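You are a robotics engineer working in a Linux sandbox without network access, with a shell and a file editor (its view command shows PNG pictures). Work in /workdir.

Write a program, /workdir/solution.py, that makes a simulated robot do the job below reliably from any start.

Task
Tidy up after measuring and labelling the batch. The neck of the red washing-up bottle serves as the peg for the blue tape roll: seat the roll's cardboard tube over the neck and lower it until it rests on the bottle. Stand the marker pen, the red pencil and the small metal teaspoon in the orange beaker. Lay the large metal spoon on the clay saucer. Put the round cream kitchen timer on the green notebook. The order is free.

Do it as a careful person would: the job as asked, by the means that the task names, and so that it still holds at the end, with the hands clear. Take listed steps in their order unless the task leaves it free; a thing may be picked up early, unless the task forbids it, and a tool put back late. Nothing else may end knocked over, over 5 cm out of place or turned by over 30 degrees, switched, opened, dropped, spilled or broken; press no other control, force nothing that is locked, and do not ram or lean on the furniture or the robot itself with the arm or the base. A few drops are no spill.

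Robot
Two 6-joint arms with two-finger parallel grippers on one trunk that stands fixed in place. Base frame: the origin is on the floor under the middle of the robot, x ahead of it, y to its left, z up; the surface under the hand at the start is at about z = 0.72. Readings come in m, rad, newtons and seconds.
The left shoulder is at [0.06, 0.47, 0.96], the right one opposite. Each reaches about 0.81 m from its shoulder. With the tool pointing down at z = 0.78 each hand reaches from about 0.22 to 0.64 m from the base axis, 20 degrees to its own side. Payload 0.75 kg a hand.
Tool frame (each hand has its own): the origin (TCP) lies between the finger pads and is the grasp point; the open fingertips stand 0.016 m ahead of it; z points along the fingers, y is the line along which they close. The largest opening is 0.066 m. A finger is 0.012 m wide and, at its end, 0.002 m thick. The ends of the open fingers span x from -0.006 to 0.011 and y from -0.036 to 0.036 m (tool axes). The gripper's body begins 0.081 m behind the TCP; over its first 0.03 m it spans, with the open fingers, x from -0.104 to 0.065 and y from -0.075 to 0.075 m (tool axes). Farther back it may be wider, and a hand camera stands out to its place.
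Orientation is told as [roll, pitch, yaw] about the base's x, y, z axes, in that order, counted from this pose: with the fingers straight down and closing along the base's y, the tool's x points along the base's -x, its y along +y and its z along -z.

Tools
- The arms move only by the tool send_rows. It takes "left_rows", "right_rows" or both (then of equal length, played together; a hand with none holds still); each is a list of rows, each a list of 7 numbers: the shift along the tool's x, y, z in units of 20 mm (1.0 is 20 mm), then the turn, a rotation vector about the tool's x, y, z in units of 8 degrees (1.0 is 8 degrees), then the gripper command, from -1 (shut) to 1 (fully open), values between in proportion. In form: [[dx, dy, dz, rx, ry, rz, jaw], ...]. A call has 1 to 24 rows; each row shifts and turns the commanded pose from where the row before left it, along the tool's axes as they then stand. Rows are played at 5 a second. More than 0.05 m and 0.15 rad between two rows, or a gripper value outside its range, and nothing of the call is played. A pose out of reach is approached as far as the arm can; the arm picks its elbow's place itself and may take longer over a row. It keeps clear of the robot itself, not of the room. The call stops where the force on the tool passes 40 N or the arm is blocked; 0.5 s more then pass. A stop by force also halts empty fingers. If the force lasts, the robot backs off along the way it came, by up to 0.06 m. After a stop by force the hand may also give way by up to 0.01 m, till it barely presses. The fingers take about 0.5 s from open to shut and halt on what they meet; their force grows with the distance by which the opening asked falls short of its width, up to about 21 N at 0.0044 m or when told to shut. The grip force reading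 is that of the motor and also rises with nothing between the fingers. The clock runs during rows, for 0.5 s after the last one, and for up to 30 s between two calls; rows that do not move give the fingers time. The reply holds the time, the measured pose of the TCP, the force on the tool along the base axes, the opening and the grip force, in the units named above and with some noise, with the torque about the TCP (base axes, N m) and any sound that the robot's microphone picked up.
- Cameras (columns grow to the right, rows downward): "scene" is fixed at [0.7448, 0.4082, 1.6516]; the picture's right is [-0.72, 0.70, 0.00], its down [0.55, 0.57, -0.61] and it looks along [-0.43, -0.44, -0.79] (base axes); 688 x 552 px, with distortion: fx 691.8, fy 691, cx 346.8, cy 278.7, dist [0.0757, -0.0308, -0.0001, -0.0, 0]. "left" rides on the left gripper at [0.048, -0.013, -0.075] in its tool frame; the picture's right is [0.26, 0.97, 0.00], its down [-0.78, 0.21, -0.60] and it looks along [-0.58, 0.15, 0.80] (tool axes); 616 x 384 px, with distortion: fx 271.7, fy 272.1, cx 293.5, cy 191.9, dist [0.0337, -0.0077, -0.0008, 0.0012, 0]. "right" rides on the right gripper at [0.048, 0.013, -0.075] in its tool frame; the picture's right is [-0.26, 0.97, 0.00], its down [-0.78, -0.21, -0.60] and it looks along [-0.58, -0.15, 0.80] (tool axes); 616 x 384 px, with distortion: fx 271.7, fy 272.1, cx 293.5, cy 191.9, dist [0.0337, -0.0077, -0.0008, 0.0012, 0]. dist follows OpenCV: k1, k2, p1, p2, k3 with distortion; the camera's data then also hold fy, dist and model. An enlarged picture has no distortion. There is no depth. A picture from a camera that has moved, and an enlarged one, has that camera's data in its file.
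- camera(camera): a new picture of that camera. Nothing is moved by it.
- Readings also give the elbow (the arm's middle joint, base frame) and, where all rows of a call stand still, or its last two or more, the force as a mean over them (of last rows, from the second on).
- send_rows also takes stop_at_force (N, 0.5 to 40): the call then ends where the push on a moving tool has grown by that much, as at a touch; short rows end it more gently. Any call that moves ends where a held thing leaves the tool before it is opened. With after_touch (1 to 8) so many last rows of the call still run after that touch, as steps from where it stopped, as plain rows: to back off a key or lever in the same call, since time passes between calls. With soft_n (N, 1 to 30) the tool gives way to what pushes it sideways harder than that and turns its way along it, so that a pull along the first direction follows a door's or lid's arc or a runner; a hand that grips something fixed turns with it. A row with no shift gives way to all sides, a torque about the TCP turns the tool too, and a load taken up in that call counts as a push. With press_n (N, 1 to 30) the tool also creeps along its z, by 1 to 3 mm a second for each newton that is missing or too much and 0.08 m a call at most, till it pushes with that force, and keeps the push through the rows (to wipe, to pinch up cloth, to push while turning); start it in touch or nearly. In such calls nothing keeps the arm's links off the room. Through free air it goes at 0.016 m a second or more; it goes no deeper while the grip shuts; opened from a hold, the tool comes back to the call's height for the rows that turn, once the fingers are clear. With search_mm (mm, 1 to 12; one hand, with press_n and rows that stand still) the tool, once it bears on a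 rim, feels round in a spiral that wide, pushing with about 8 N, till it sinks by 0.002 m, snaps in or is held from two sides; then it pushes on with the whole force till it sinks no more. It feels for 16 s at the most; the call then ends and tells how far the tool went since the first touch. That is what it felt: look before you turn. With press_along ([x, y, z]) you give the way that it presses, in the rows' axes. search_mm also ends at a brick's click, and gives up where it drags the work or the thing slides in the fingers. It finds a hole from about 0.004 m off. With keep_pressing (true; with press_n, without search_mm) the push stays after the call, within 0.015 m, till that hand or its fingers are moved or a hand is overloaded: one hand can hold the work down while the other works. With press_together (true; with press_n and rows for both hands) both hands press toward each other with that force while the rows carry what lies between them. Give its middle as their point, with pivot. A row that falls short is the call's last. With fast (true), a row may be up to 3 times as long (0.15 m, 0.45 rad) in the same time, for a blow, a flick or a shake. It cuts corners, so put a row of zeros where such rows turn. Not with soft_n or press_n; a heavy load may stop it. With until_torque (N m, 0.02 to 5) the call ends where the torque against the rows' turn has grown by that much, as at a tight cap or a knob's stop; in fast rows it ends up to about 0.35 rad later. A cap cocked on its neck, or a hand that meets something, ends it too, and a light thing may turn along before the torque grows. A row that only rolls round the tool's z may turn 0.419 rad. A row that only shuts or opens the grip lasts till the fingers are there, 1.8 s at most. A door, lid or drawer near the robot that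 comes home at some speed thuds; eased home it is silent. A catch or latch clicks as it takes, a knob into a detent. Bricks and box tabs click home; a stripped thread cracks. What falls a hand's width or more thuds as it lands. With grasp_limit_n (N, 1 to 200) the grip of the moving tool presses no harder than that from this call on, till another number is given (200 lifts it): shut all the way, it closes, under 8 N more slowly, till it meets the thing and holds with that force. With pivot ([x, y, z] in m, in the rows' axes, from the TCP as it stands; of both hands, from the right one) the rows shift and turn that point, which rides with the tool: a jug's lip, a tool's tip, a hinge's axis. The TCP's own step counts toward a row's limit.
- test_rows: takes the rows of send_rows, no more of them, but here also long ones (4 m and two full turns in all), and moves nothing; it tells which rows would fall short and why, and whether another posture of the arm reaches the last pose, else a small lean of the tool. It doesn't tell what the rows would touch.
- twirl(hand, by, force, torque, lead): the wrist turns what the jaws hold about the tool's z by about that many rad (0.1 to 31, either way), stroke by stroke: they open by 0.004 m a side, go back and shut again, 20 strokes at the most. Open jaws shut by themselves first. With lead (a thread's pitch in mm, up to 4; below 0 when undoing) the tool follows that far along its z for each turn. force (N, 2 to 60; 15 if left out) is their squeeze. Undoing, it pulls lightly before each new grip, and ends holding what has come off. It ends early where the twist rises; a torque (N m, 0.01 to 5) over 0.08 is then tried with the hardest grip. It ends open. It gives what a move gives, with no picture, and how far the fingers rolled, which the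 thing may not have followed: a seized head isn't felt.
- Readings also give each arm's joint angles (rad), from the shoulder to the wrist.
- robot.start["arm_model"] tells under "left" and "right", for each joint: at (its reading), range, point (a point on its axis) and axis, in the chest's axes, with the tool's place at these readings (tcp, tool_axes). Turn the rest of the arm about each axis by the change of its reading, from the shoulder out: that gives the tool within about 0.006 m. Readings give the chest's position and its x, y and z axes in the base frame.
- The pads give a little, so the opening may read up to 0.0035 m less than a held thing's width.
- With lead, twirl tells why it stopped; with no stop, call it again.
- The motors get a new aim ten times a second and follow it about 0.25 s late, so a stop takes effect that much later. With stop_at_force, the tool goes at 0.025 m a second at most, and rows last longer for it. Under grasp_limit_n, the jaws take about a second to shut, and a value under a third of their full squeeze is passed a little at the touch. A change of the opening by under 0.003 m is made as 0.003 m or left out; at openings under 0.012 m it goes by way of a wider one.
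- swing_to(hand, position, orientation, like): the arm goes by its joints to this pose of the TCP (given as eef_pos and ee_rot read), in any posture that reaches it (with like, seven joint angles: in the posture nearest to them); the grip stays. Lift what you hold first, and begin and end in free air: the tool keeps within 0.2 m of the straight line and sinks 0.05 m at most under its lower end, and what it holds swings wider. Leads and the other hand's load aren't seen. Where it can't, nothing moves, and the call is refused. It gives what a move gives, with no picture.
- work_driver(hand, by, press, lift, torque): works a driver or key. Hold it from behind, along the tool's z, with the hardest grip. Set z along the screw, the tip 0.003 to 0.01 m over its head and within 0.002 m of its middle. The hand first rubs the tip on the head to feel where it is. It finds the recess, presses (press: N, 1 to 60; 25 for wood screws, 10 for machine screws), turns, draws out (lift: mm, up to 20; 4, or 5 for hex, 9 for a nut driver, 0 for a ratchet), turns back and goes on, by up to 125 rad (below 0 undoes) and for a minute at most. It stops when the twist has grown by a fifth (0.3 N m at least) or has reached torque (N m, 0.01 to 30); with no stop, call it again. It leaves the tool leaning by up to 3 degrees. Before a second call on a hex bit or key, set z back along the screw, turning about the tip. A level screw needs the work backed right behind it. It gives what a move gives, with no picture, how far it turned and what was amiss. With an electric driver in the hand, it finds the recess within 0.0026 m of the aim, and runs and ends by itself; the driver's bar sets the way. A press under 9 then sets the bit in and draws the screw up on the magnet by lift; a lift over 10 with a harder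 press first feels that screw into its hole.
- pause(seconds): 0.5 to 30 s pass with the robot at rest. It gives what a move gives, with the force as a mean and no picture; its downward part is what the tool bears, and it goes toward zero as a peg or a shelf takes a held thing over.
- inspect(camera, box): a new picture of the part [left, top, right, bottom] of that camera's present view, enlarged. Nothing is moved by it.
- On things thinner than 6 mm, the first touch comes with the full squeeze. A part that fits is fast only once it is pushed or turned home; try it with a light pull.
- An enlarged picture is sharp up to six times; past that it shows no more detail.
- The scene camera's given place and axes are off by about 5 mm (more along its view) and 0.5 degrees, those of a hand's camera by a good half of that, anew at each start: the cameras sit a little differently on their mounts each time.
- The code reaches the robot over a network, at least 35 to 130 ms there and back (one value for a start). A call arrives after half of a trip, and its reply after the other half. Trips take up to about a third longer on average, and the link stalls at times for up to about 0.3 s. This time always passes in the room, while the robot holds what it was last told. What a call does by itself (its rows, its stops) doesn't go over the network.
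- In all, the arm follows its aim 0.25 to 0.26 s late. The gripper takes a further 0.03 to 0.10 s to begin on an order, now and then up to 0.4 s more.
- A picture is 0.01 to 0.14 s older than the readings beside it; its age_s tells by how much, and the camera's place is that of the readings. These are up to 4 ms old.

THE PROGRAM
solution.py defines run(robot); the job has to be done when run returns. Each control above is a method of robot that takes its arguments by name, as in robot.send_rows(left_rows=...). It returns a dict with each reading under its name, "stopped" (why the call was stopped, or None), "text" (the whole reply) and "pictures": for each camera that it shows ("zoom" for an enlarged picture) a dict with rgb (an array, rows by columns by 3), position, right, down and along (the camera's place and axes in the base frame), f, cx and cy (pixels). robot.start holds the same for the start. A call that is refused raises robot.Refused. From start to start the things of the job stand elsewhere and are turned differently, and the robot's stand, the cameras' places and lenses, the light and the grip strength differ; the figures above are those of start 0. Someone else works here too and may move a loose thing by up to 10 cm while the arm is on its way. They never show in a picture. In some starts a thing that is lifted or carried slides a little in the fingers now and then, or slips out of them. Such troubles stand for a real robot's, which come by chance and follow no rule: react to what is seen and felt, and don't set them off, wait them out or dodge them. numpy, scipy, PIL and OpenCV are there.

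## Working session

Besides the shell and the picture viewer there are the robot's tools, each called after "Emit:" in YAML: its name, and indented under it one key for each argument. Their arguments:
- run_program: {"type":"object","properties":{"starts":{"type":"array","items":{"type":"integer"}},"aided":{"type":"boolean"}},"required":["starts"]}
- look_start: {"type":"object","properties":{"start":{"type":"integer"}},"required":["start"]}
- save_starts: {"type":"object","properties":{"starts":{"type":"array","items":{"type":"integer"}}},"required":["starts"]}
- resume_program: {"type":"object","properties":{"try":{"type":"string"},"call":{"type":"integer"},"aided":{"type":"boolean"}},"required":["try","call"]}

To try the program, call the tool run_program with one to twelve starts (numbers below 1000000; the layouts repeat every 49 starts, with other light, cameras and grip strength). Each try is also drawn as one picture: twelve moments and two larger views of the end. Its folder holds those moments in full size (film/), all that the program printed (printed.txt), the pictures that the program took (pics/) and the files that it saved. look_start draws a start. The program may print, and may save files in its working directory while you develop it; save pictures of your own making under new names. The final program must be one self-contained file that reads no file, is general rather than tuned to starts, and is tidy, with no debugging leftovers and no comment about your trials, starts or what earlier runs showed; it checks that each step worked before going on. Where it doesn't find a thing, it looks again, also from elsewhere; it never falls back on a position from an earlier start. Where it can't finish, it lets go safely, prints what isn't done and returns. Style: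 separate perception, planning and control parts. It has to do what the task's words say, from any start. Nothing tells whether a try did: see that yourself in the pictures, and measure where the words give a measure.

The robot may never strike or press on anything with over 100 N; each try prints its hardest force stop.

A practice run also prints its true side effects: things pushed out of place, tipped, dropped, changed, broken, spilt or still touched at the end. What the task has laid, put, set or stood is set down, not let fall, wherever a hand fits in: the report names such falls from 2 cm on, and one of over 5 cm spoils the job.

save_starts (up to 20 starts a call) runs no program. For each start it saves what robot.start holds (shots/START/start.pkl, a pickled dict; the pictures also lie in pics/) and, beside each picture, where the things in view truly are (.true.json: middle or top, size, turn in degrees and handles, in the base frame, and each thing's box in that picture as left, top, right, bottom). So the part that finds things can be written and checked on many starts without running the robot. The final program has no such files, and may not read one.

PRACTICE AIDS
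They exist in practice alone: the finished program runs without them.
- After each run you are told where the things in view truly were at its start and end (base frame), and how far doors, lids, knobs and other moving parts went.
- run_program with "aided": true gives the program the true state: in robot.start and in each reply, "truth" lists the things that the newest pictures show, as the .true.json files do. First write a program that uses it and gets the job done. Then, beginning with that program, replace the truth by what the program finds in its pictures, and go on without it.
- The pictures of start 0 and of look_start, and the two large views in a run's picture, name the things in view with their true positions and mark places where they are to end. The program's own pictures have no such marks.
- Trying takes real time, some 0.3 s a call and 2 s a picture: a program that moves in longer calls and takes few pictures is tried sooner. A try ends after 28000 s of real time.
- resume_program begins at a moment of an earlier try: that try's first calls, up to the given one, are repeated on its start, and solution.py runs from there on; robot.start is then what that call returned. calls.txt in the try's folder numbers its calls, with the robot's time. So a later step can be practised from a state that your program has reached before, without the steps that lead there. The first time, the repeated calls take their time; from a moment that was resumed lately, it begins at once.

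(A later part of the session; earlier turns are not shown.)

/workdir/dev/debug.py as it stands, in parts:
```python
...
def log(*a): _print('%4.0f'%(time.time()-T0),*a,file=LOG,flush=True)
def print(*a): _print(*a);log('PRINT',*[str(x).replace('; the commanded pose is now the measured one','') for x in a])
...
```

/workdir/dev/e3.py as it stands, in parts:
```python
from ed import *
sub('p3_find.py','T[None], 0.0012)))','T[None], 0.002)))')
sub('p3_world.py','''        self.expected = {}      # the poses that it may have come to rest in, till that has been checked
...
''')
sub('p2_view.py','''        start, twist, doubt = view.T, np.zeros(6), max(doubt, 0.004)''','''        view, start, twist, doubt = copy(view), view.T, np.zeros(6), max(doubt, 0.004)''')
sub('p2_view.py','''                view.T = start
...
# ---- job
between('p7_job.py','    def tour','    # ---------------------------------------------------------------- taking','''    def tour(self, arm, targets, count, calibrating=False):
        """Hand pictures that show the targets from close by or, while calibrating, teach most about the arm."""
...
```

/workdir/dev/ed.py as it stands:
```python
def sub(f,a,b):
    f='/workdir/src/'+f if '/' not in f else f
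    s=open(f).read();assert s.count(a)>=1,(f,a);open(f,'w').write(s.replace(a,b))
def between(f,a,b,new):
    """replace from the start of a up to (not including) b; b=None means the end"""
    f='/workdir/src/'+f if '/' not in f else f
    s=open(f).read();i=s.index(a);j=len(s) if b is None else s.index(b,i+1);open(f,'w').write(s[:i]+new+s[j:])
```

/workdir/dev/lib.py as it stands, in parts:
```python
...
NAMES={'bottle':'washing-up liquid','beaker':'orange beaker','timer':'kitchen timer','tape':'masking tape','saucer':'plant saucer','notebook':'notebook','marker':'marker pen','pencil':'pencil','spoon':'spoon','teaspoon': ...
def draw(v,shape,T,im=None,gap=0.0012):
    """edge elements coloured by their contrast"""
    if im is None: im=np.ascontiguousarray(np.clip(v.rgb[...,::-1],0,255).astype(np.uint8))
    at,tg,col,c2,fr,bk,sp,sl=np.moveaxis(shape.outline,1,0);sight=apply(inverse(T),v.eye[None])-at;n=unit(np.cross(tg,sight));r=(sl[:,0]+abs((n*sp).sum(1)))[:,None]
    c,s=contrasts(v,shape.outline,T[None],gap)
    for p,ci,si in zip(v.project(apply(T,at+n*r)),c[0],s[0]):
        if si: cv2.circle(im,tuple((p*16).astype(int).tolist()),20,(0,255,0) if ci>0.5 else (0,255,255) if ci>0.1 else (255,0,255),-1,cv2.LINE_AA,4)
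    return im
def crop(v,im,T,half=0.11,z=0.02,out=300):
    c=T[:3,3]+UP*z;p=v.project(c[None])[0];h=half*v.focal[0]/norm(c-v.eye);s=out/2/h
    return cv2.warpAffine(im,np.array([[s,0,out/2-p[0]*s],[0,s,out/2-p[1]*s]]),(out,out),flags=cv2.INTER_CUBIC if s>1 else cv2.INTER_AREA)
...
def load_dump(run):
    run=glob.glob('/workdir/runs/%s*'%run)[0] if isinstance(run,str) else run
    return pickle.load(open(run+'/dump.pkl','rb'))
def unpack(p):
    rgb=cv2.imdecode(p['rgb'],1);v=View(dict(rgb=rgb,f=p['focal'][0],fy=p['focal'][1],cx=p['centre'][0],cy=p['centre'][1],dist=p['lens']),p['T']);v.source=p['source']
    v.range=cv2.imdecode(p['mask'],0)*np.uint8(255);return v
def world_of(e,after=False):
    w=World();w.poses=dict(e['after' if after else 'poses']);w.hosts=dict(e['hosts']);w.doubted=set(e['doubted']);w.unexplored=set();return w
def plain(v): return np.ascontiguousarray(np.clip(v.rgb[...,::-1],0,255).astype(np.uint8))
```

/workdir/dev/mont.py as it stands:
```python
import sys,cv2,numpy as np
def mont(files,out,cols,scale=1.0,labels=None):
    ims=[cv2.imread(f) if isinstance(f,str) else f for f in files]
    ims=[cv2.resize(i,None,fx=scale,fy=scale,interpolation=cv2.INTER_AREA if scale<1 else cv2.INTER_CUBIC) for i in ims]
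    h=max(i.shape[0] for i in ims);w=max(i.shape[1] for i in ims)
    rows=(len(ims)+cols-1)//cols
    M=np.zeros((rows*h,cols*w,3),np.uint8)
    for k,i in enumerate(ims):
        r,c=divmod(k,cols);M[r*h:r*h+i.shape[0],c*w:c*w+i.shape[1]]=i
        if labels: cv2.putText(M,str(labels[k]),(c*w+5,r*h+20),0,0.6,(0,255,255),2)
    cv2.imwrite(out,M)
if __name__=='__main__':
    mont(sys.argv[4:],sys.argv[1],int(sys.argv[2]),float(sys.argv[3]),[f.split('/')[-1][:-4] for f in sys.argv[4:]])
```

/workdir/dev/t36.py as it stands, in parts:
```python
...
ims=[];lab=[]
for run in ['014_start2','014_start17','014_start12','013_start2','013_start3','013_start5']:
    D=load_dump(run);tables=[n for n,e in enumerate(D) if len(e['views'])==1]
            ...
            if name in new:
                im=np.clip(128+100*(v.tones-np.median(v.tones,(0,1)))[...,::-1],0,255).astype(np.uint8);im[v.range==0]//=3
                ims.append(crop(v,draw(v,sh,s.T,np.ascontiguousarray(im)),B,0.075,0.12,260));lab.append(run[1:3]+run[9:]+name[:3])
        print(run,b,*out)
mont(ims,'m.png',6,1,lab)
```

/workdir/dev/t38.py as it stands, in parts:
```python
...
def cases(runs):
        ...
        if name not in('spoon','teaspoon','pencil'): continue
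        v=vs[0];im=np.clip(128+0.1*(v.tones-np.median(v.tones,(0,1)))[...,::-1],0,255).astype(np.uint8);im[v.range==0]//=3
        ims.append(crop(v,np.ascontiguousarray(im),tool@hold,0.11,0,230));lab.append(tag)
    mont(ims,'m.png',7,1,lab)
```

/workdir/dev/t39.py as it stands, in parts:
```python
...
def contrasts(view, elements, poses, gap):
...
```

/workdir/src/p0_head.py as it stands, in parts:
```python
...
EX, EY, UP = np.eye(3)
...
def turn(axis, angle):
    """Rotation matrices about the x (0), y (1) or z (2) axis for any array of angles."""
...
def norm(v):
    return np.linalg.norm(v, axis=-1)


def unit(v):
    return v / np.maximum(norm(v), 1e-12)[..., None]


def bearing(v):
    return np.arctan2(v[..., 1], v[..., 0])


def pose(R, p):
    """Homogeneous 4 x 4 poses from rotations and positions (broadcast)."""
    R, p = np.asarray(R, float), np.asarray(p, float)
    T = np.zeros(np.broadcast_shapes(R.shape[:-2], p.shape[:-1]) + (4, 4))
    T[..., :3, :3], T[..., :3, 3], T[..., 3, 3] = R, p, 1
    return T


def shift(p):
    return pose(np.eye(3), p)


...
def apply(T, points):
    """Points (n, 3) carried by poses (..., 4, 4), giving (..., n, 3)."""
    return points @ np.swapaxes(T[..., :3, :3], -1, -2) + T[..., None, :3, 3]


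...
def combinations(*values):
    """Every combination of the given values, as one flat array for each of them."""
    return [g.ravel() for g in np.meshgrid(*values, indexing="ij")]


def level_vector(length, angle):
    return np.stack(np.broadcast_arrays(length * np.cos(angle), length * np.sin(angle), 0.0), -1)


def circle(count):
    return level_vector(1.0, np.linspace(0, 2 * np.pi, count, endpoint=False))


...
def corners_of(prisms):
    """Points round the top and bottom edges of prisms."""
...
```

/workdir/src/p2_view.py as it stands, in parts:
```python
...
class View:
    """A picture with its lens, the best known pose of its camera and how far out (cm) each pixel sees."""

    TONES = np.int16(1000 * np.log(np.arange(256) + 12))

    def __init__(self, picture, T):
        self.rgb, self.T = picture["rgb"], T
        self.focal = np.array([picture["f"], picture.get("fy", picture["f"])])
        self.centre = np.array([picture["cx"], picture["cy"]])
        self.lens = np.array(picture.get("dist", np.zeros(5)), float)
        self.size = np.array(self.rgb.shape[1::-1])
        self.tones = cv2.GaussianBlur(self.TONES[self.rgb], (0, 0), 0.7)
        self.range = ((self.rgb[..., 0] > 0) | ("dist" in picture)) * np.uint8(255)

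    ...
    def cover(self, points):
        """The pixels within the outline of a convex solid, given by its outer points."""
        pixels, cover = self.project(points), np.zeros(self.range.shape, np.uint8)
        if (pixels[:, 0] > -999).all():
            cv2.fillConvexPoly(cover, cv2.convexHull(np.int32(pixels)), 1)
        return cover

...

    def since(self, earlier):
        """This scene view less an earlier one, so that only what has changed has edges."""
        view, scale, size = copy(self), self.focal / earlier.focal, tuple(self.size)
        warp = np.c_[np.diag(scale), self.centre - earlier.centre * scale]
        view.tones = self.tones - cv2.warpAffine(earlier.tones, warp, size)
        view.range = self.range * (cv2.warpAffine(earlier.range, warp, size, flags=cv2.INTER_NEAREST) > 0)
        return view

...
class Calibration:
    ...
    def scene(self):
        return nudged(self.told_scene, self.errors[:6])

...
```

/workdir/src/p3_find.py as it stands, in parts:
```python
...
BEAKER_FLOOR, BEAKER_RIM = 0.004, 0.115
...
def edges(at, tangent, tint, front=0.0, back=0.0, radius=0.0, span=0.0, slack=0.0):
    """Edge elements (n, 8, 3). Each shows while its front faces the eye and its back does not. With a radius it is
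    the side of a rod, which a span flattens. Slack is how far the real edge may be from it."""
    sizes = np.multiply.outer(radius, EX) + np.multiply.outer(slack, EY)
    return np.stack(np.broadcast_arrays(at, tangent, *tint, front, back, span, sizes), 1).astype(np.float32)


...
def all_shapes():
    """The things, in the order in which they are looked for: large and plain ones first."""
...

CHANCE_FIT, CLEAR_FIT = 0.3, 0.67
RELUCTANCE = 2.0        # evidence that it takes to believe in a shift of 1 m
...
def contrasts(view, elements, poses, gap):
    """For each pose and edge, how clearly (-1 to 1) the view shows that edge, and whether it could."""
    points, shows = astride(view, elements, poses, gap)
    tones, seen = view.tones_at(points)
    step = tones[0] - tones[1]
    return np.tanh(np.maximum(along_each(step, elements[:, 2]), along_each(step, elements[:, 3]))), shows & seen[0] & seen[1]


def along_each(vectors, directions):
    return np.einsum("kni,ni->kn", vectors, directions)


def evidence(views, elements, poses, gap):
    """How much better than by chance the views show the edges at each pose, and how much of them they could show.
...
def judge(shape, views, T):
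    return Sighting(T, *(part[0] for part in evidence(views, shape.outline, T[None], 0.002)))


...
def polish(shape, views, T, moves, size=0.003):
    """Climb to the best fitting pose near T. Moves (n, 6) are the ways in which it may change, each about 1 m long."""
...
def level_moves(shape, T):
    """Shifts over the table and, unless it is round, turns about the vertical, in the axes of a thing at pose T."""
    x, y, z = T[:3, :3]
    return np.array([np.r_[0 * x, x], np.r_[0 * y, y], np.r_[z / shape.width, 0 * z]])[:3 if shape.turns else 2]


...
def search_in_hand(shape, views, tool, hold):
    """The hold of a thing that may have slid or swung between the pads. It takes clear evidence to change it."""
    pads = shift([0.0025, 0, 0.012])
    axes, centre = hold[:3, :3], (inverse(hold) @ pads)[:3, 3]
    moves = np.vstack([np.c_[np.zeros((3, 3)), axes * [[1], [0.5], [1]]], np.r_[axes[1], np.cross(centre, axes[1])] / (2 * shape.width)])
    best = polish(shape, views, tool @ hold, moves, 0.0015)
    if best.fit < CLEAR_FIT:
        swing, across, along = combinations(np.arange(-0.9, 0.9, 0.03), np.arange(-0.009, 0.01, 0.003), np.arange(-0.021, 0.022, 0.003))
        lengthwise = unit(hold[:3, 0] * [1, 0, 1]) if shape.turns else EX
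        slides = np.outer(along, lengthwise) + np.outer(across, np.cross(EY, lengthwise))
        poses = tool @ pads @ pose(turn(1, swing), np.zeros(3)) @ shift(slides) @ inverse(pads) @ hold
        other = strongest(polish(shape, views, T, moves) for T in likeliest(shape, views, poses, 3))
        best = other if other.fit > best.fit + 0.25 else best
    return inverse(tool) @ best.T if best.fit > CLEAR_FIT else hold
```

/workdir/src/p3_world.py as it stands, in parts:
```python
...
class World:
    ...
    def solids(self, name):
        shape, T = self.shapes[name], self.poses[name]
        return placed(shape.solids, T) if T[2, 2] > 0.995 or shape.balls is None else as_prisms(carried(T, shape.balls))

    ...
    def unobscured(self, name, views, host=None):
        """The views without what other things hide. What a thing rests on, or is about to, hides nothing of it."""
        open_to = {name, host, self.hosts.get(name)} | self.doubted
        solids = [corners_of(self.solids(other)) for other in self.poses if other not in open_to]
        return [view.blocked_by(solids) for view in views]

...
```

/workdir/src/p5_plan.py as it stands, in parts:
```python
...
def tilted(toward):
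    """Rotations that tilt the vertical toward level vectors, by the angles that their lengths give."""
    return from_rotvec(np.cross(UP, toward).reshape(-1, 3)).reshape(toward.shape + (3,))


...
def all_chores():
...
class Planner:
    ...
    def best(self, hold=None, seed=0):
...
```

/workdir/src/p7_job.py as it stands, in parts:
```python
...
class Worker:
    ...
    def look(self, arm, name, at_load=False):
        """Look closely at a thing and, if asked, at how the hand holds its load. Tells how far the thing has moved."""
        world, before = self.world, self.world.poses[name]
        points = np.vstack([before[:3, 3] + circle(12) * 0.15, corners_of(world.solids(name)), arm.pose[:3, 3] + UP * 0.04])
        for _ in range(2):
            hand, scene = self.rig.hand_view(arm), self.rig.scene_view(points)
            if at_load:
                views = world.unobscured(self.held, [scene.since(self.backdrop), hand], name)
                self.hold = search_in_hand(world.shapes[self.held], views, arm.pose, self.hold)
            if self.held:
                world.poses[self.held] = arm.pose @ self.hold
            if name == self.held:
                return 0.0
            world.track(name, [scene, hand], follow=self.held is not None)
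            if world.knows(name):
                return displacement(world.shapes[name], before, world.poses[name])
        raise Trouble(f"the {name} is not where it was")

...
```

```bash
cd /workdir/dev && export OMP_NUM_THREADS=1 OPENBLAS_NUM_THREADS=1; (python t39.py 2.5 0.1 1 > o1.txt 2>&1 &  python t39.py -2.5 0.1 0 > o2.txt 2>&1; wait); paste <(sed 's/ e[ -]*[0-9.]*//g' o1.txt) <(cut -c14- o2.txt| sed 's/ e[ -]*[0-9.]*//g')
```

```text
14_2#15  spoo k 0.93 d 2 o 0.90 d60 | k 0.87 d28 o 0.83 d73	 k 0.89 d 3 o 0.86 d 2 | k 0.83 d26 o 0.76 d68
14_2#27  mark k 0.90 d 2 o 0.90 d 2 | k 0.31 d21 o 0.87 d 3	 k 0.57 d 1 o 0.54 d 3 | k 0.13 d19 o 0.58 d 4
14_2#37  penc k 0.89 d 2 o 0.90 d 2 | k 0.24 d23 o 0.89 d 3	 k 0.73 d 1 o 0.70 d 3 | k 0.24 d27 o 0.71 d 3
14_12#28 spoo k 0.88 d 5 o 0.88 d17 | k 0.85 d27 o 0.88 d65	 k 0.82 d 3 o 0.85 d33 | k 0.80 d27 o 0.84 d73
14_12#39 teas k 0.87 d 3 o 0.89 d 3 | k 0.61 d21 o 0.89 d 3	 k 0.54 d 3 o 0.60 d41 | k 0.40 d20 o 0.63 d 4
14_12#44 mark k 0.95 d 1 o 0.94 d 1 | k 0.45 d19 o 0.93 d 1	 k 0.45 d 1 o 0.50 d12 | k 0.36 d21 o 0.50 d13
14_12#53 penc k 0.88 d 1 o 0.87 d 2 | k 0.32 d27 o 0.88 d 1	 k 0.57 d 2 o 0.56 d 4 | k 0.36 d28 o 0.57 d 3
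14_17#18 spoo k 0.90 d 7 o 0.89 d 8 | k 0.54 d29 o 0.90 d 8	 k 0.83 d 6 o 0.83 d 6 | k 0.45 d29 o 0.83 d 6
14_17#31 teas k 0.96 d 5 o 0.96 d 6 | k 0.61 d22 o 0.96 d 5	 k 0.97 d 5 o 0.97 d 5 | k 0.60 d21 o 0.97 d 5
14_17#44 mark k 0.92 d 1 o 0.90 d 3 | k 0.46 d22 o 0.90 d 3	 k 0.74 d 2 o 0.68 d 4 | k 0.40 d19 o 0.74 d 3
14_17#53 penc k 0.88 d 1 o 0.88 d 1 | k 0.34 d27 o 0.88 d 2	 k 0.76 d 1 o 0.76 d 1 | k 0.19 d24 o 0.72 d 3
14_17#65 teas k 0.84 d 4 o 0.82 d 5 | k 0.49 d22 o 0.81 d 4	 k 0.88 d 4 o 0.85 d 6 | k 0.30 d20 o 0.81 d 5
18_4#15  spoo k 0.87 d 3 o 0.88 d23 | k 0.60 d28 o 0.90 d15	 k 0.76 d 3 o 0.69 d61 | k 0.42 d31 o 0.77 d32
18_4#20  teas k 0.86 d 2 o 0.85 d 4 | k 0.52 d22 o 0.86 d 3	 k 0.47 d 4 o 0.78 d43 | k 0.35 d22 o 0.55 d26
18_4#25  mark k 0.93 d 2 o 0.93 d 3 | k 0.54 d20 o 0.93 d 3	 k 0.50 d 2 o 0.55 d 4 | k 0.40 d21 o 0.55 d 3
18_4#30  penc k 0.91 d 1 o 0.90 d 3 | k 0.47 d23 o 0.92 d 3	 k 0.71 d 2 o 0.72 d 2 | k 0.16 d25 o 0.74 d 3
18_6#19  spoo k 0.39 d 2 o 0.66 d53 | k 0.47 d27 o 0.65 d55	 k 0.37 d 4 o 0.53 d49 | k 0.19 d28 o 0.53 d37
18_6#24  teas k 0.94 d 2 o 0.96 d 2 | k 0.64 d16 o 0.94 d 2	 k 0.82 d 2 o 0.85 d 3 | k 0.48 d21 o 0.85 d 3
18_6#29  mark k 0.90 d 1 o 0.89 d 1 | k 0.39 d21 o 0.89 d 2	 k 0.64 d 3 o 0.62 d11 | k 0.18 d21 o 0.62 d11
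18_6#38  penc k 0.80 d 8 o 0.89 d10 | k 0.54 d27 o 0.88 d10	 k 0.58 d 2 o 0.74 d 7 | k 0.55 d28 o 0.68 d20
18_6#46  penc k 0.88 d 5 o 0.83 d30 | k 0.80 d28 o 0.86 d11	 k 0.74 d 3 o 0.72 d22 | k 0.51 d21 o 0.71 d22
18_6#56  penc k 0.83 d 5 o 0.83 d 5 | k 0.51 d27 o 0.77 d 6	 k 0.68 d 1 o 0.69 d18 | k 0.30 d28 o 0.69 d18
18_12#14 spoo k 0.25 d 4 o 0.83 d52 | k 0.72 d30 o 0.82 d53	 k 0.10 d 3 o 0.67 d59 | k 0.45 d28 o 0.71 d56
18_12#20 teas k 0.84 d 2 o 0.81 d16 | k 0.55 d19 o 0.81 d16	 k 0.65 d 4 o 0.69 d15 | k 0.42 d21 o 0.65 d 3
18_12#25 mark k 0.89 d 1 o 0.91 d 2 | k 0.38 d21 o 0.89 d 1	 k 0.55 d 1 o 0.59 d 2 | k 0.40 d21 o 0.56 d11
18_12#30 penc k 0.90 d 1 o 0.87 d 2 | k 0.36 d26 o 0.91 d 1	 k 0.79 d 1 o 0.73 d 3 | k 0.17 d25 o 0.79 d 2
18_17#18 spoo k 0.92 d 5 o 0.92 d 5 | k 0.57 d31 o 0.92 d 5	 k 0.77 d 5 o 0.74 d 5 | k 0.40 d30 o 0.76 d 4
18_17#23 teas k 0.97 d 3 o 0.96 d 3 | k 0.68 d21 o 0.96 d 3	 k 0.94 d 3 o 0.93 d 4 | k 0.56 d21 o 0.94 d 4
18_17#28 teas k 0.33 d 2 o 0.78 d21 | k 0.26 d21 o 0.78 d21	 k 0.26 d 7 o 0.50 d16 | k 0.19 d22 o 0.51 d15
18_17#33 mark k 0.85 d 2 o 0.85 d 9 | k 0.82 d23 o 0.85 d 8	 k 0.66 d 2 o 0.71 d10 | k 0.56 d18 o 0.71 d10
18_17#38 penc k 0.84 d 2 o 0.86 d13 | k 0.30 d26 o 0.80 d14	 k 0.64 d 2 o 0.64 d10 | k 0.19 d27 o 0.59 d 2
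```

```bash
cd /workdir/dev && python - <<'E'
from ed import *
sub('p2_view.py','''    TONES = np.int16(1000 * np.log(np.arange(256) + 12))
''','''    TONES = np.int16(1000 * np.log(np.arange(256) + 12))
    any_colour = False      # whether an edge counts whatever colours meet at it
''')
sub('p2_view.py','''    def since(self, earlier):
        """This scene view less an earlier one, so that only what has changed has edges."""
        view, scale, size = copy(self), self.focal / earlier.focal, tuple(self.size)
''','''    def colour_blind(self):
        view = copy(self)
        view.any_colour = True
        return view

    def since(self, earlier):
        """This scene view less an earlier one, so that only what has changed has edges."""
        view, scale, size = self.colour_blind(), self.focal / earlier.focal, tuple(self.size)
''')
sub('p3_find.py','''    return np.tanh(np.maximum(along_each(step, elements[:, 2]), along_each(step, elements[:, 3]))), shows & seen[0] & seen[1]
''','''    rise = 2.5 * (norm(step) - 0.1) if view.any_colour else np.maximum(*(along_each(step, elements[:, k]) for k in (2, 3)))
    return np.tanh(rise), shows & seen[0] & seen[1]
''')
sub('p3_find.py','CHANCE_FIT, CLEAR_FIT = 0.3, 0.67','CHANCE_FIT, CLEAR_FIT = 0.3, 0.72')
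sub('p3_find.py','np.arange(-0.9, 0.9, 0.03), np.arange(-0.009, 0.01, 0.003), np.arange(-0.021, 0.022, 0.003)','np.arange(-0.72, 0.73, 0.03), np.arange(-0.006, 0.007, 0.003), np.arange(-0.018, 0.019, 0.003)')
sub('p3_find.py','other.fit > best.fit + 0.25','other.fit > best.fit + 0.2')
sub('p7_job.py','[scene.since(self.backdrop), hand]','[scene.since(self.backdrop), hand.colour_blind()]')
E
sed -i "s/RUNS_PLACEHOLDER//" t36.py; python - <<'E'
s=open('/workdir/dev/t36.py').read()
s=s.replace("['014_start2','014_start17','014_start12','013_start2','013_start3','013_start5']","['014_start2','014_start17','014_start12','013_start2','013_start3','013_start5','018_start4','018_start6','018_start12','018_start17']").replace("128+100*","128+0.1*").replace("mont(ims,'m.png',6","mont(ims,'m.png',7").replace('0.12,260','0.12,220')
open('/workdir/dev/t36.py','w').write(s)
E
python t36.py
```

```text
014_start2 29 tea 0.88/0.92 *mar 0.93/0.48 err 15 pen 0.99/0.77
014_start2 39 tea 0.96/0.94 mar 0.90/0.50 *pen 0.91/0.76 err 35
014_start17 46 tea 0.77/1.01 *mar 1.00/0.49 err 10 pen 0.87/0.87
014_start17 56 tea 0.96/0.70 mar 0.91/0.54 *pen 0.91/0.81 err 25
014_start17 69 *tea 0.89/0.92 err 81 mar 0.89/0.55 pen 0.84/0.77
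014_start12 41 *tea 0.87/0.65 err 29 mar 0.71/0.26 pen 0.94/0.82
014_start12 46 tea 0.95/0.65 *mar 0.92/0.61 err 25 pen 0.95/0.82
014_start12 55 tea 0.92/0.66 mar 0.71/0.29 *pen 0.90/0.81 err 34
013_start2 18 *tea 0.94/0.62 err 1 mar 0.79/0.25 pen 0.98/0.77
013_start2 26 tea 0.79/0.71 mar 0.75/0.56 *pen 0.93/0.76 err 28
013_start2 37 tea 0.86/0.94 *mar 0.89/0.50 err 17 pen 0.91/0.76
013_start3 24 *tea 0.66/0.22 err 7 mar 0.27/0.07 pen 0.62/0.22
013_start3 29 tea 0.96/0.39 *mar 0.66/0.19 err 4 pen 0.76/0.39
013_start3 34 tea 0.92/0.48 mar 0.66/0.19 *pen 0.70/0.23 err 26
013_start5 23 *tea 0.94/0.67 err 9 mar 0.90/0.31 pen 0.91/0.84
013_start5 28 tea 0.99/0.68 *mar 0.88/0.33 err 17 pen 0.88/0.84
013_start5 33 tea 0.96/0.68 mar 0.97/0.56 *pen 1.00/0.84 err 14
018_start4 22 *tea 0.81/0.49 err 6 mar 0.68/0.23 pen 0.75/0.61
018_start4 27 tea 0.95/0.60 *mar 0.85/0.32 err 15 pen 0.94/0.65
018_start4 34 tea 0.86/0.74 mar 0.88/0.39 *pen 0.90/0.62 err 28
018_start6 26 *tea 0.96/0.69 err 12 mar 0.73/0.58 pen 0.98/0.86
018_start6 31 tea 0.82/1.06 *mar 0.93/0.64 err 6 pen 0.97/0.86
018_start6 60 tea 0.93/1.06 mar 0.98/0.64 *pen 0.96/0.85 err 8
018_start12 22 *tea 0.76/0.64 err 34 mar 0.63/0.23 pen 0.94/0.69
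018_start12 27 tea 0.95/0.65 *mar 0.90/0.54 err 20 pen 0.90/0.82
018_start12 32 tea 0.74/0.98 mar 0.67/0.53 *pen 0.85/0.78 err 27
018_start17 30 *tea 0.94/0.70 err 13 mar 0.91/0.48 pen 0.96/0.72
018_start17 35 tea 0.95/0.70 *mar 0.99/0.62 err 4 pen 0.99/0.88
018_start17 40 tea 0.99/0.70 mar 0.83/0.58 *pen 0.99/0.87 err 8
```

View /workdir/dev/m.png

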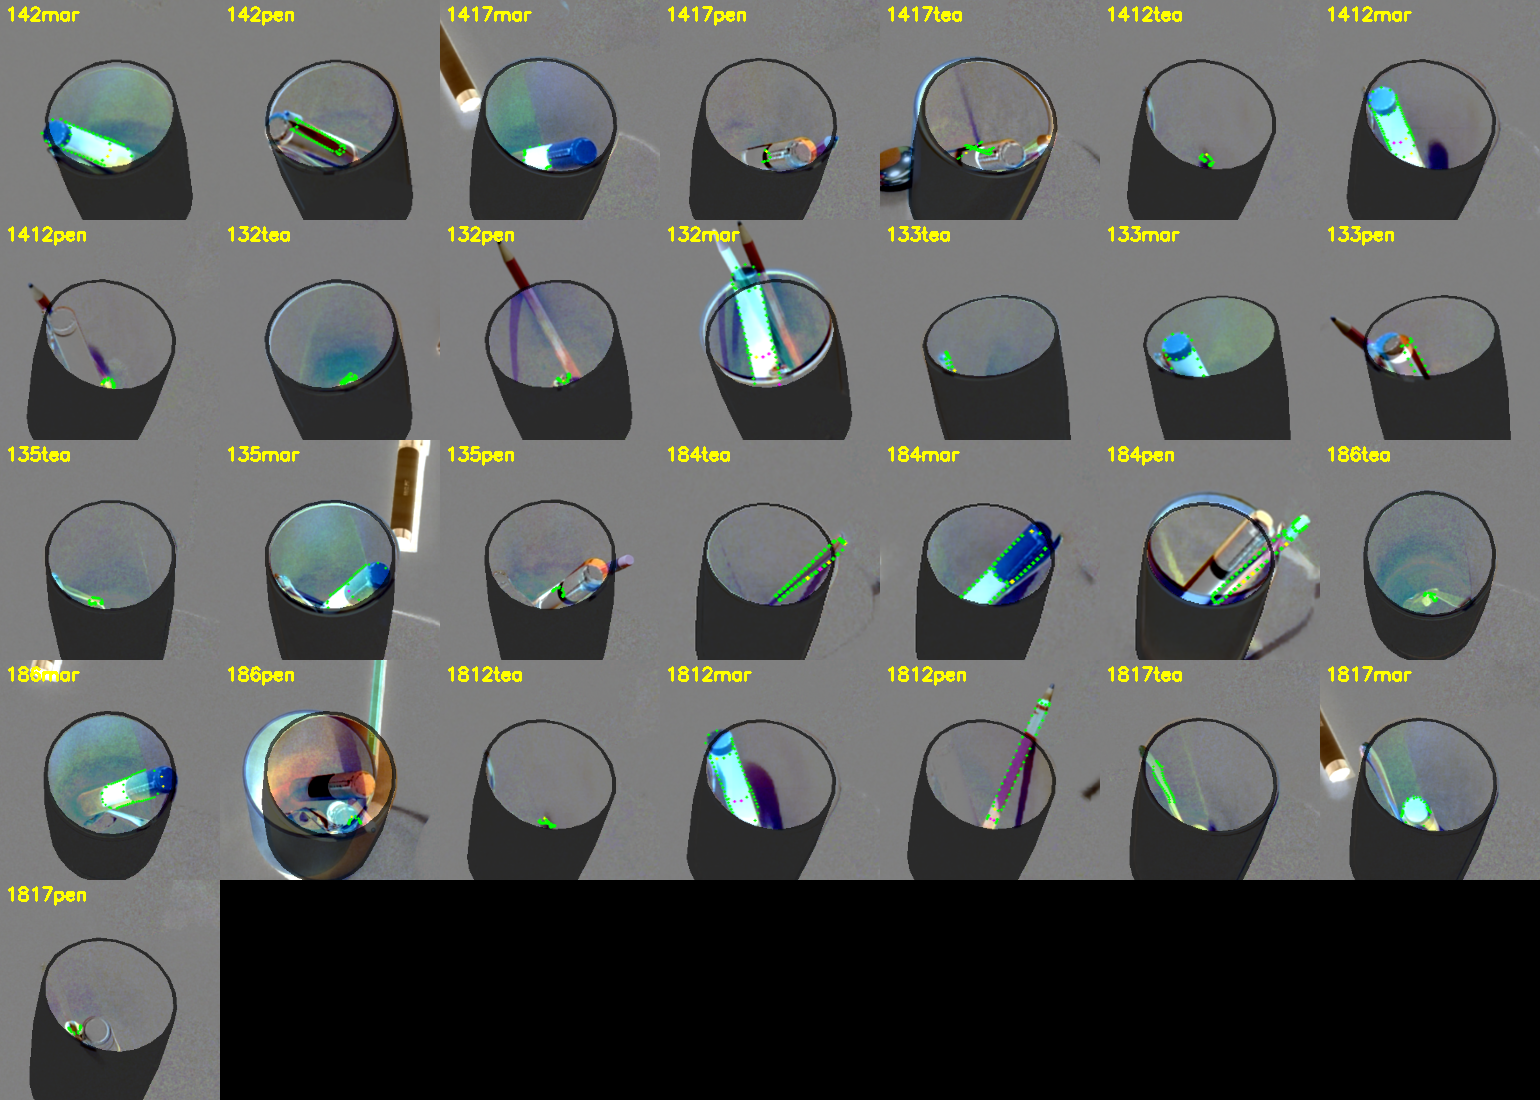

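```bash
cd /workdir/dev && cat > t40.py <<'E'
from lib import *
CH={c.thing:c for c in all_chores()}
def leanings(c,sign):
    cross,aside,out=combinations(np.arange(0,2*np.pi,0.08),[0,-0.4,0.4,-0.8,0.8,-1.3,1.3],[1.0])
    feet=-level_vector(out*(0.033-c.radius),cross+aside)
    way=level_vector(0.0415-c.radius,cross)-feet
    axes=tilted(unit(way)*np.arctan(norm(way)/(BEAKER_RIM-BEAKER_FLOOR))[:,None])@turn(1,-sign*np.pi/2)
    return pose(axes,feet+UP*BEAKER_FLOOR)@shift(sign*EX*c.half_length-UP*c.radius)
ims=[];lab=[]
for run in ['014_start2','014_start17','014_start12','013_start2','013_start3','013_start5','018_start4','018_start6','018_start12','018_start17']:
    D=load_dump(run);tables=[n for n,e in enumerate(D) if len(e['views'])==1]
    for a,b in zip(tables,tables[1:]):
        e=D[b];new=[k for k in e['hosts'] if e['hosts'][k]=='beaker' and k not in D[a]['hosts']]
        if 'marker' not in new: continue
        w=world_of(e,True);w.doubted=set();name='marker'
        B=w.poses['beaker'];out=[]
        for k,v in enumerate([unpack(e['views'][0]).since(unpack(D[a]['views'][0])),unpack(e['views'][0])]):
            if k==0: v.range[v.cover(corners_of(w.solids('beaker')))>v.cover(apply(B,circle(24)*0.0415+UP*BEAKER_RIM))]=0
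            sh=w.shapes[name];sign=np.sign(e['poses'][name][2,0]);P=B@leanings(CH[name],sign)
            ev,shown=evidence([v],sh.outline,P,0.002);T=P[ev.argmax()]
            t=e['truth'][NAMES[name]];off=(B[:3,3]-e['truth'][NAMES['beaker']]['centre'])*[1,1,0]
            err=lambda T:norm((apply(T,UP[None]*sh.height/2)[0]-t['centre']-off)[:2])*1000
            out.append('fit %.2f err %2.0f lean %4.0f'%(judge(sh,[v],T).fit,err(T),np.degrees(bearing(T[:3,0]*sign))))
            raw=unpack(e['views'][0]);ims.append(crop(raw,draw(v,sh,T,plain(raw)),B,0.075,0.12,220));lab.append(run[1:3]+run[9:]+'dp'[k])
        print(run,*out,'| predicted err %.0f lean %.0f'%(err(e['poses'][name]),np.degrees(bearing(e['poses'][name][:3,0]*sign))),'true',t['yaw'],t['tilt'],np.round(1000*(t['centre']+off-B[:3,3])))
mont(ims,'m.png',6,1,lab)
E
python t40.py
```

```text
014_start2 fit 0.93 err  4 lean   -2 fit 0.34 err  4 lean   -2 | predicted err 6 lean -14 true 171.0 63 [ 5. -8. 67.]
014_start17 fit 0.91 err  8 lean  -53 fit 0.54 err  3 lean  -10 | predicted err 8 lean -20 true -12.0 62 [ 5.  3. 67.]
014_start12 fit 0.94 err 14 lean -118 fit 0.39 err  7 lean -130 | predicted err 1 lean -135 true 43.0 111 [-7. -8. 69.]
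013_start2 fit 0.75 err 16 lean  -73 fit 0.30 err  5 lean -143 | predicted err 19 lean -80 true 54.0 82 [  3. -13.  67.]
013_start3 fit 0.56 err 20 lean   77 fit 0.18 err 20 lean   41 | predicted err 0 lean 16 true -172.0 77 [12. 23. 71.]
013_start5 fit 0.82 err  8 lean    9 fit 0.48 err 17 lean  -25 | predicted err 3 lean 61 true 60.0 66 [ 5.  9. 69.]
018_start4 fit 0.79 err  7 lean   27 fit 0.47 err 12 lean   20 | predicted err 7 lean 27 true 40.0 62 [ 1.  6. 67.]
018_start6 fit 0.81 err  2 lean   72 fit 0.58 err  8 lean   66 | predicted err 23 lean 136 true 77.0 68 [-6.  9. 69.]
018_start12 fit 0.84 err 11 lean -128 fit 0.42 err  8 lean -173 | predicted err 5 lean -156 true 20.0 108 [-14.  -6.  69.]
018_start17 fit 0.85 err  3 lean  -53 fit 0.33 err 13 lean -103 | predicted err 12 lean -101 true -61.0 77 [ 6. -3. 66.]
```

View /workdir/dev/m.png

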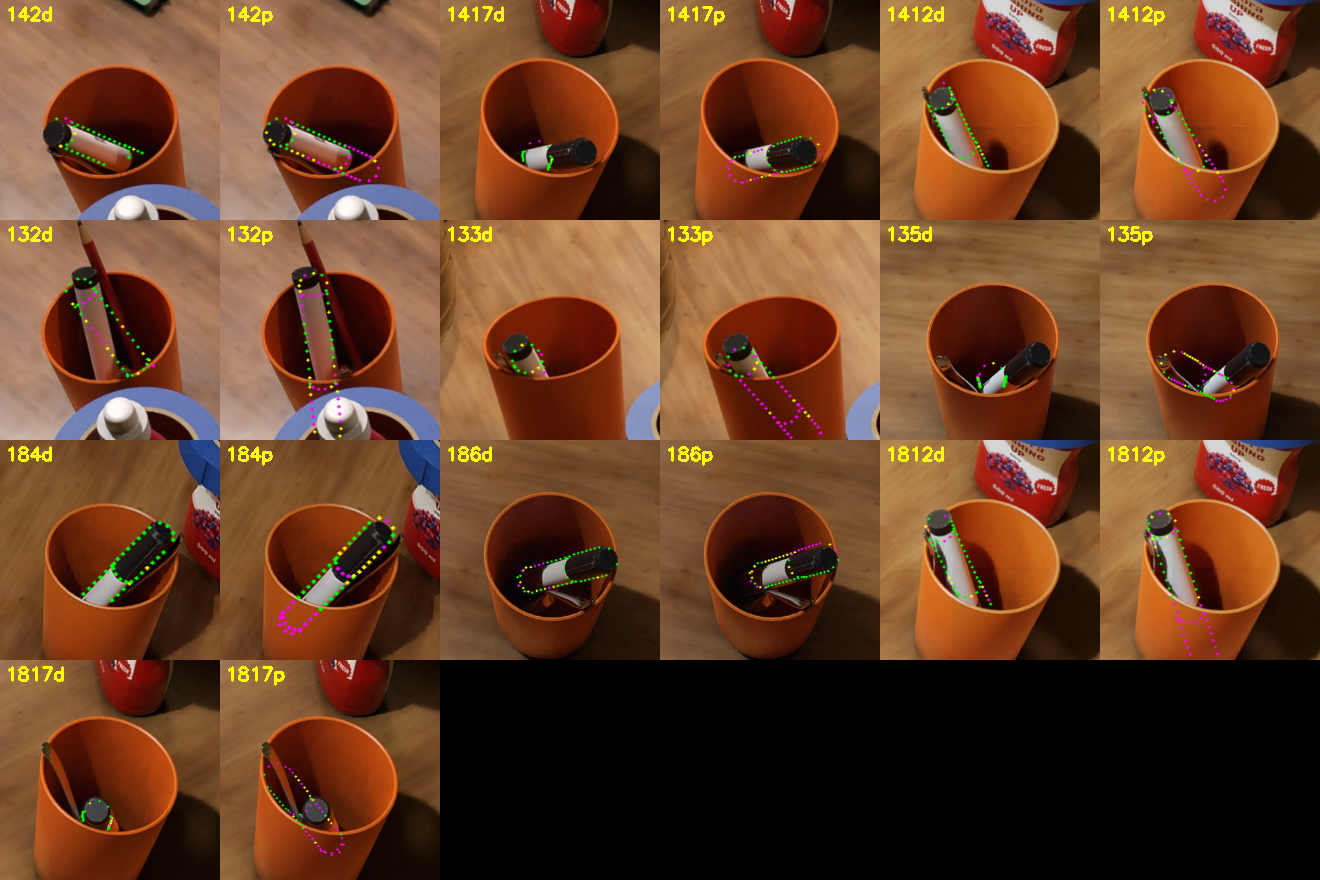

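```bash
cd /workdir/dev && cat > t41.py <<'E'
from t38 import *
SH=all_shapes();ims=[];lab=[]
for run,n,name,w,views,table,tool,hold,t in cases(['018_start6','018_start12']):
    if name!='spoon': continue
    sh=SH[name];vs=[views[0].since(table),views[1].colour_blind()]
    h=search_in_hand(sh,w.unobscured(name,vs,'saucer'),tool,hold)
    print(run,n,t);print(hold);print(tool@hold);print(tool@h)
    for H in (hold,h):
        ims.append(crop(vs[0],draw(vs[0],sh,tool@H,plain(views[0])),tool@hold,0.11,0,380));ims.append(cv2.resize(draw(vs[1],sh,tool@H)[:,116:500],(380,380)));lab+=[run]*2
mont(ims,'m.png',4,1,lab)
E
python t41.py; grep -n -E "spoon|shut" ../runs/018_start12/log.txt | head -12 | cut -c1-170
```

```text
018_start6 19 {'name': 'spoon', 'centre': [0.346, 0.23, 0.811], 'size': [0.189, 0.039, 0.018], 'yaw': 27.0, 'tilt': 46, 'foot_top_z': [0.77, 0.853], 'handles': [[0.323, 0.218, 0.817]]}
[[-0.994  0.108 -0.    -0.029]
 [ 0.     0.     1.    -0.008]
 [ 0.108  0.994  0.     0.014]
 [ 0.     0.     0.     1.   ]]
[[ 0.787 -0.516 -0.339  0.345]
 [ 0.598  0.501  0.626  0.227]
 [-0.153 -0.695  0.703  0.804]
 [ 0.     0.     0.     1.   ]]
[[ 0.787 -0.516 -0.339  0.345]
 [ 0.598  0.501  0.626  0.227]
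 [-0.153 -0.695  0.703  0.804]
 [ 0.     0.     0.     1.   ]]
018_start12 14 {'name': 'spoon', 'centre': [0.423, 0.334, 0.801], 'size': [0.189, 0.039, 0.018], 'yaw': 4.0, 'tilt': 29, 'foot_top_z': [0.758, 0.844], 'handles': [[0.397, 0.332, 0.808]]}
[[ 0.948 -0.318  0.     0.039]
 [ 0.    -0.    -1.     0.006]
 [ 0.318  0.948 -0.     0.026]
 [ 0.     0.     0.     1.   ]]
[[ 0.969 -0.241  0.057  0.419]
 [ 0.192  0.876  0.442  0.338]
 [-0.157 -0.417  0.895  0.795]
 [ 0.     0.     0.     1.   ]]
[[ 0.961  0.27   0.057  0.436]
 [-0.267  0.856  0.442  0.319]
 [ 0.07  -0.44   0.895  0.802]
 [ 0.     0.     0.     1.   ]]
3: 245    shut call 80 w 60.6 tcp 487,-212,28
10: 308    shut call 122 w 18.1 tcp 350,219,26
15: 568 PLAN spoon  left 1.4 [0.72 0.73 0.46]
16: 732    shut call 163 w 8.9 tcp 245,177,18
18: 735 PLAN spoon  left 1.2 [0.2  0.71 0.05]
20: 746 PLAN spoon  left 0.4 [0.33 0.25 0.52]
25: 782   #17 confirm spoon 0.66 at 435,376,15 yaw -10 moved 21.6  true 398,379,25 yaw 8.0 tilt 8
26: 785 PLAN teaspoon  right 0.9 [0.74 0.55 0.02]
27: 800   #19 track teaspoon here 0.92/1.4 other 0.91 by 1 at 471,-87,0 yaw -24 moved 0.2  
28: 807    shut call 212 w 8.1 tcp 413,-60,15
34: 871    shut call 256 w 15.4 tcp 260,-43,22
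39: 939    shut call 301 w 6.0 tcp 308,42,18
```

View /workdir/dev/m.png

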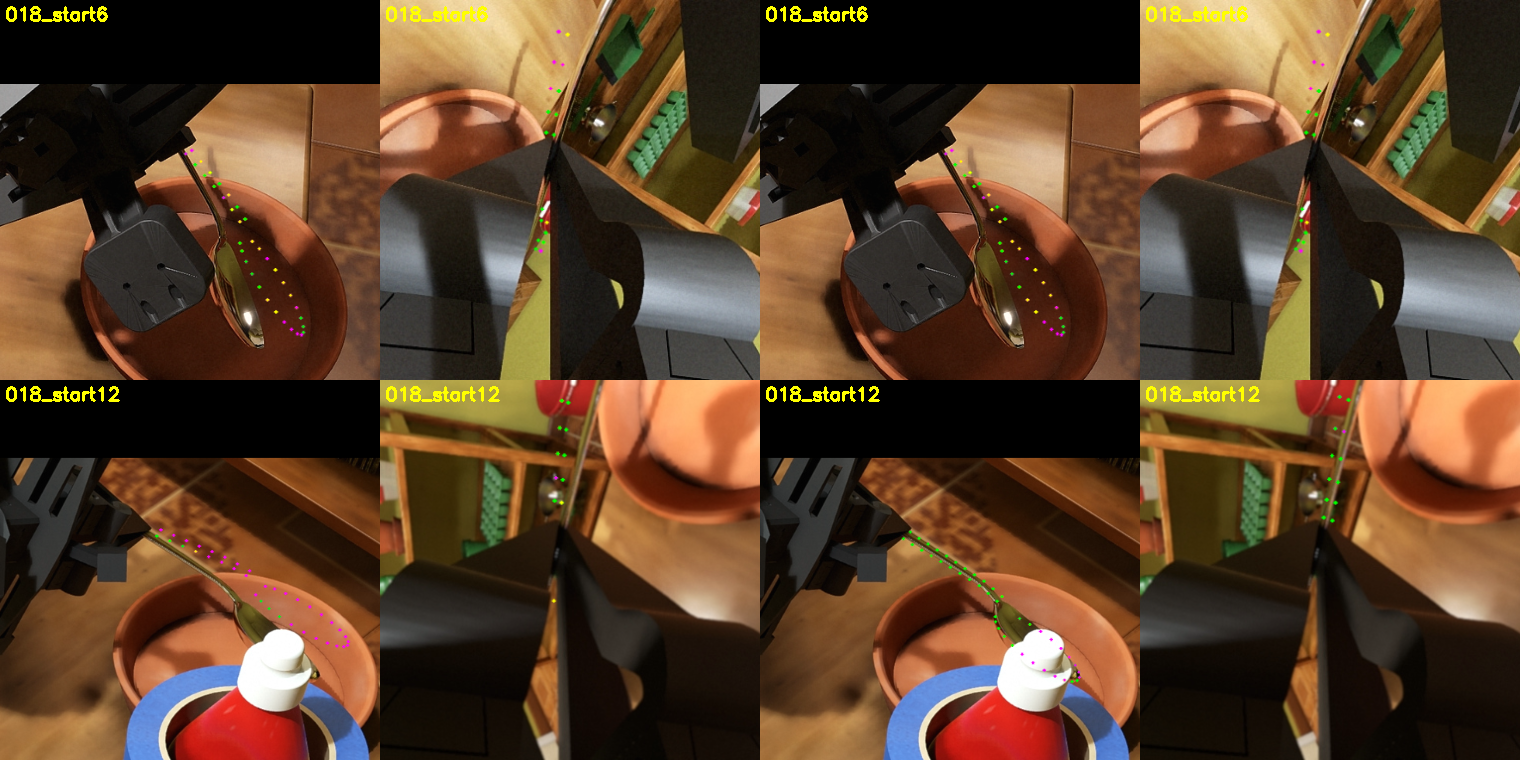

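```bash
cd /workdir/dev && sed -n '42,62p' ../runs/018_start12/log.txt | cut -c1-170; cat t37.py | head -20
```

```text
 963   #31 track beaker here 0.59/0.6 other 0.70 by 3 at 616,64,0 yaw 0 moved 0.5  
 970    set_down call 319 w  true 625,81,79 yaw 105.0 tilt 103 thought 646,66,85
 985   #32 confirm pencil s 0.67/0.3 at 609,106,0 yaw 113 moved 115.4  true 625,81,79 yaw 105.0 tilt 103
 985   #32 confirm teaspoon s 0.66/0.6 at 333,387,0 yaw -1 moved 439.3  true 599,43,71 yaw 49.0 tilt 108
1020   #33 refine pencil s 0.35/0.5 DOUBT true 625,81,79 yaw 105.0 tilt 103
1106   #34 find pencil s 0.30/0.3 s 0.31/0.1 DOUBT true 625,81,79 yaw 105.0 tilt 103
1106 PRINT the pencil is not to be seen
1134   #35 refine teaspoon s 0.50/1.6 DOUBT true 599,43,71 yaw 49.0 tilt 108
1213   #36 find teaspoon s 0.53/1.1 s 0.38/2.8 at 795,314,0 yaw 110 moved 0.0  
1251   #37 refine teaspoon s 0.47/1.8 DOUBT true 599,43,71 yaw 49.0 tilt 108
1251 PRINT the teaspoon is not to be seen
1331   #38 find pencil s 0.33/0.2 s 0.33/0.2 DOUBT true 625,81,79 yaw 105.0 tilt 103
1331 PRINT the pencil is not to be seen
1419   #39 find teaspoon s 0.56/1.3 s 0.55/1.4 at 792,321,0 yaw 104 moved 0.0  
1450   #40 refine teaspoon s 0.45/1.9 DOUBT true 599,43,71 yaw 49.0 tilt 108
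1450 PRINT the teaspoon is not to be seen
1533   #41 find pencil s 0.18/0.2 s 0.30/0.0 DOUBT true 625,81,79 yaw 105.0 tilt 103
1533 PRINT the pencil is not to be seen
1533 PRINT not done: the teaspoon is not known to be on or in the beaker
1533 PRINT not done: the pencil is not known to be on or in the beaker
1533 end, calls 621 MB 1126
from lib import *
import sys,time
ims=[];lab=[]
for run in ['014_start2','014_start17','014_start12','013_start2','013_start3','013_start5']:
    D=load_dump(run);tables=[n for n,e in enumerate(D) if len(e['views'])==1]
    for a,b in zip(tables,tables[1:]):
        e=D[b];new=[k for k in e['hosts'] if e['hosts'][k]=='beaker' and k not in D[a]['hosts']]
        if run=='014_start2' and 'teaspoon' not in e['hosts'] and 'spoon' in D[a]['hosts'] and b<24: new=['teaspoon']
        if not new: continue
        w=world_of(e,True);w.doubted=set();name=new[0];sh=w.shapes[name]
        now,then=unpack(e['views'][0]),unpack(D[a]['views'][0]);w.last_seen[name]=then
        out=[]
        for v in (now,now.since(then)):
            vs=w.unobscured(name,[v]);spots=w.plausible(name,w.unobscured(name,[now])[0],raster(*sh.region,0.004).reshape(-1,3))
            s=search(sh,vs,vs,spots);out.append('%.2f/%.2f at %s'%(s.fit,s.shown,(s.T[:2,3]*1000).round()))
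            if s.fit>0.55: ims.append(crop(vs[0],draw(vs[0],sh,s.T),s.T,0.1,0,260));lab.append(run[1:3]+run[9:]+name[:3]+str(len(out)))
        print(run,b,name,len(spots),*out,'was',(D[a]['after'][name][:2,3]*1000).round())
mont(ims,'m.png',6,1,lab)
```

```bash
cd /workdir/dev && cat > t42.py <<'E'
from lib import *
SH=all_shapes();sh=SH['beaker'];ims=[];lab=[]
groups=np.r_[[0]*32,[1]*20,[2]*16,[3]*24]
for run,ns in (('018_start6',[0,42,51]),('018_start4',[0,34]),('018_start12',[0,32]),('018_start17',[0,40]),('014_start2',[0,39])):
    D=load_dump(run)
    for n in ns:
        e=D[n];w=world_of(e,True);w.doubted=set();vs=w.unobscured('beaker',[unpack(p) for p in e['views'][:4]])
        T=polish(sh,vs,w.poses['beaker'],level_moves(sh,w.poses['beaker'])).T
        for k,v in enumerate(vs):
            c,s=contrasts(v,sh.outline,T[None],0.002)
            print(run,n,k,'%.2f'%judge(sh,[v],T).fit,['%.2f/%d'%(c[0][s[0]&(groups==g)].mean(),(s[0]&(groups==g)).sum()) if (s[0]&(groups==g)).any() else '' for g in range(4)])
            if run=='018_start6' or n: ims.append(crop(v,draw(v,sh,T,gap=0.002),T,0.09,0.06,250));lab.append('%s#%d'%(run[9:],n))
mont(ims,'m.png',6,1,lab)
E
python t42.py
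```

```text
018_start6 0 0 0.78 ['1.00/18', '0.69/20', '0.98/7', '0.65/24']
018_start6 42 0 0.54 ['0.85/16', '0.25/17', '0.91/8', '0.35/17']
018_start6 42 1 0.59 ['0.72/11', '0.34/20', '0.90/7', '0.68/14']
018_start6 42 2 0.71 ['0.67/5', '0.73/20', '0.87/7', '0.58/12']
018_start6 42 3 0.82 ['0.93/14', '0.62/20', '0.82/7', '0.94/18']
018_start6 51 0 0.52 ['0.81/16', '0.20/17', '0.89/7', '0.42/19']
018_start6 51 1 0.66 ['0.79/16', '0.61/20', '0.81/7', '0.54/20']
018_start6 51 2 0.73 ['0.58/11', '0.74/20', '0.84/7', '0.78/16']
018_start6 51 3 0.43 ['0.44/23', '0.13/20', '0.12/5', '0.82/19']
018_start4 0 0 0.89 ['0.96/17', '0.82/20', '0.69/5', '0.94/24']
018_start4 34 0 0.72 ['0.83/12', '0.82/20', '0.79/5', '0.51/19']
018_start12 0 0 0.37 ['0.28/17', '0.64/19', '0.10/1', '0.22/24']
018_start12 32 0 0.67 ['0.68/13', '0.69/18', '0.29/1', '0.67/18']
018_start17 0 0 0.89 ['1.00/16', '0.96/18', '0.84/4', '0.78/24']
018_start17 40 0 0.85 ['1.00/15', '0.97/17', '0.85/4', '0.62/18']
014_start2 0 0 0.86 ['1.00/16', '0.98/20', '0.86/3', '0.66/24']
014_start2 39 0 0.85 ['1.00/14', '0.97/17', '', '0.61/17']
```

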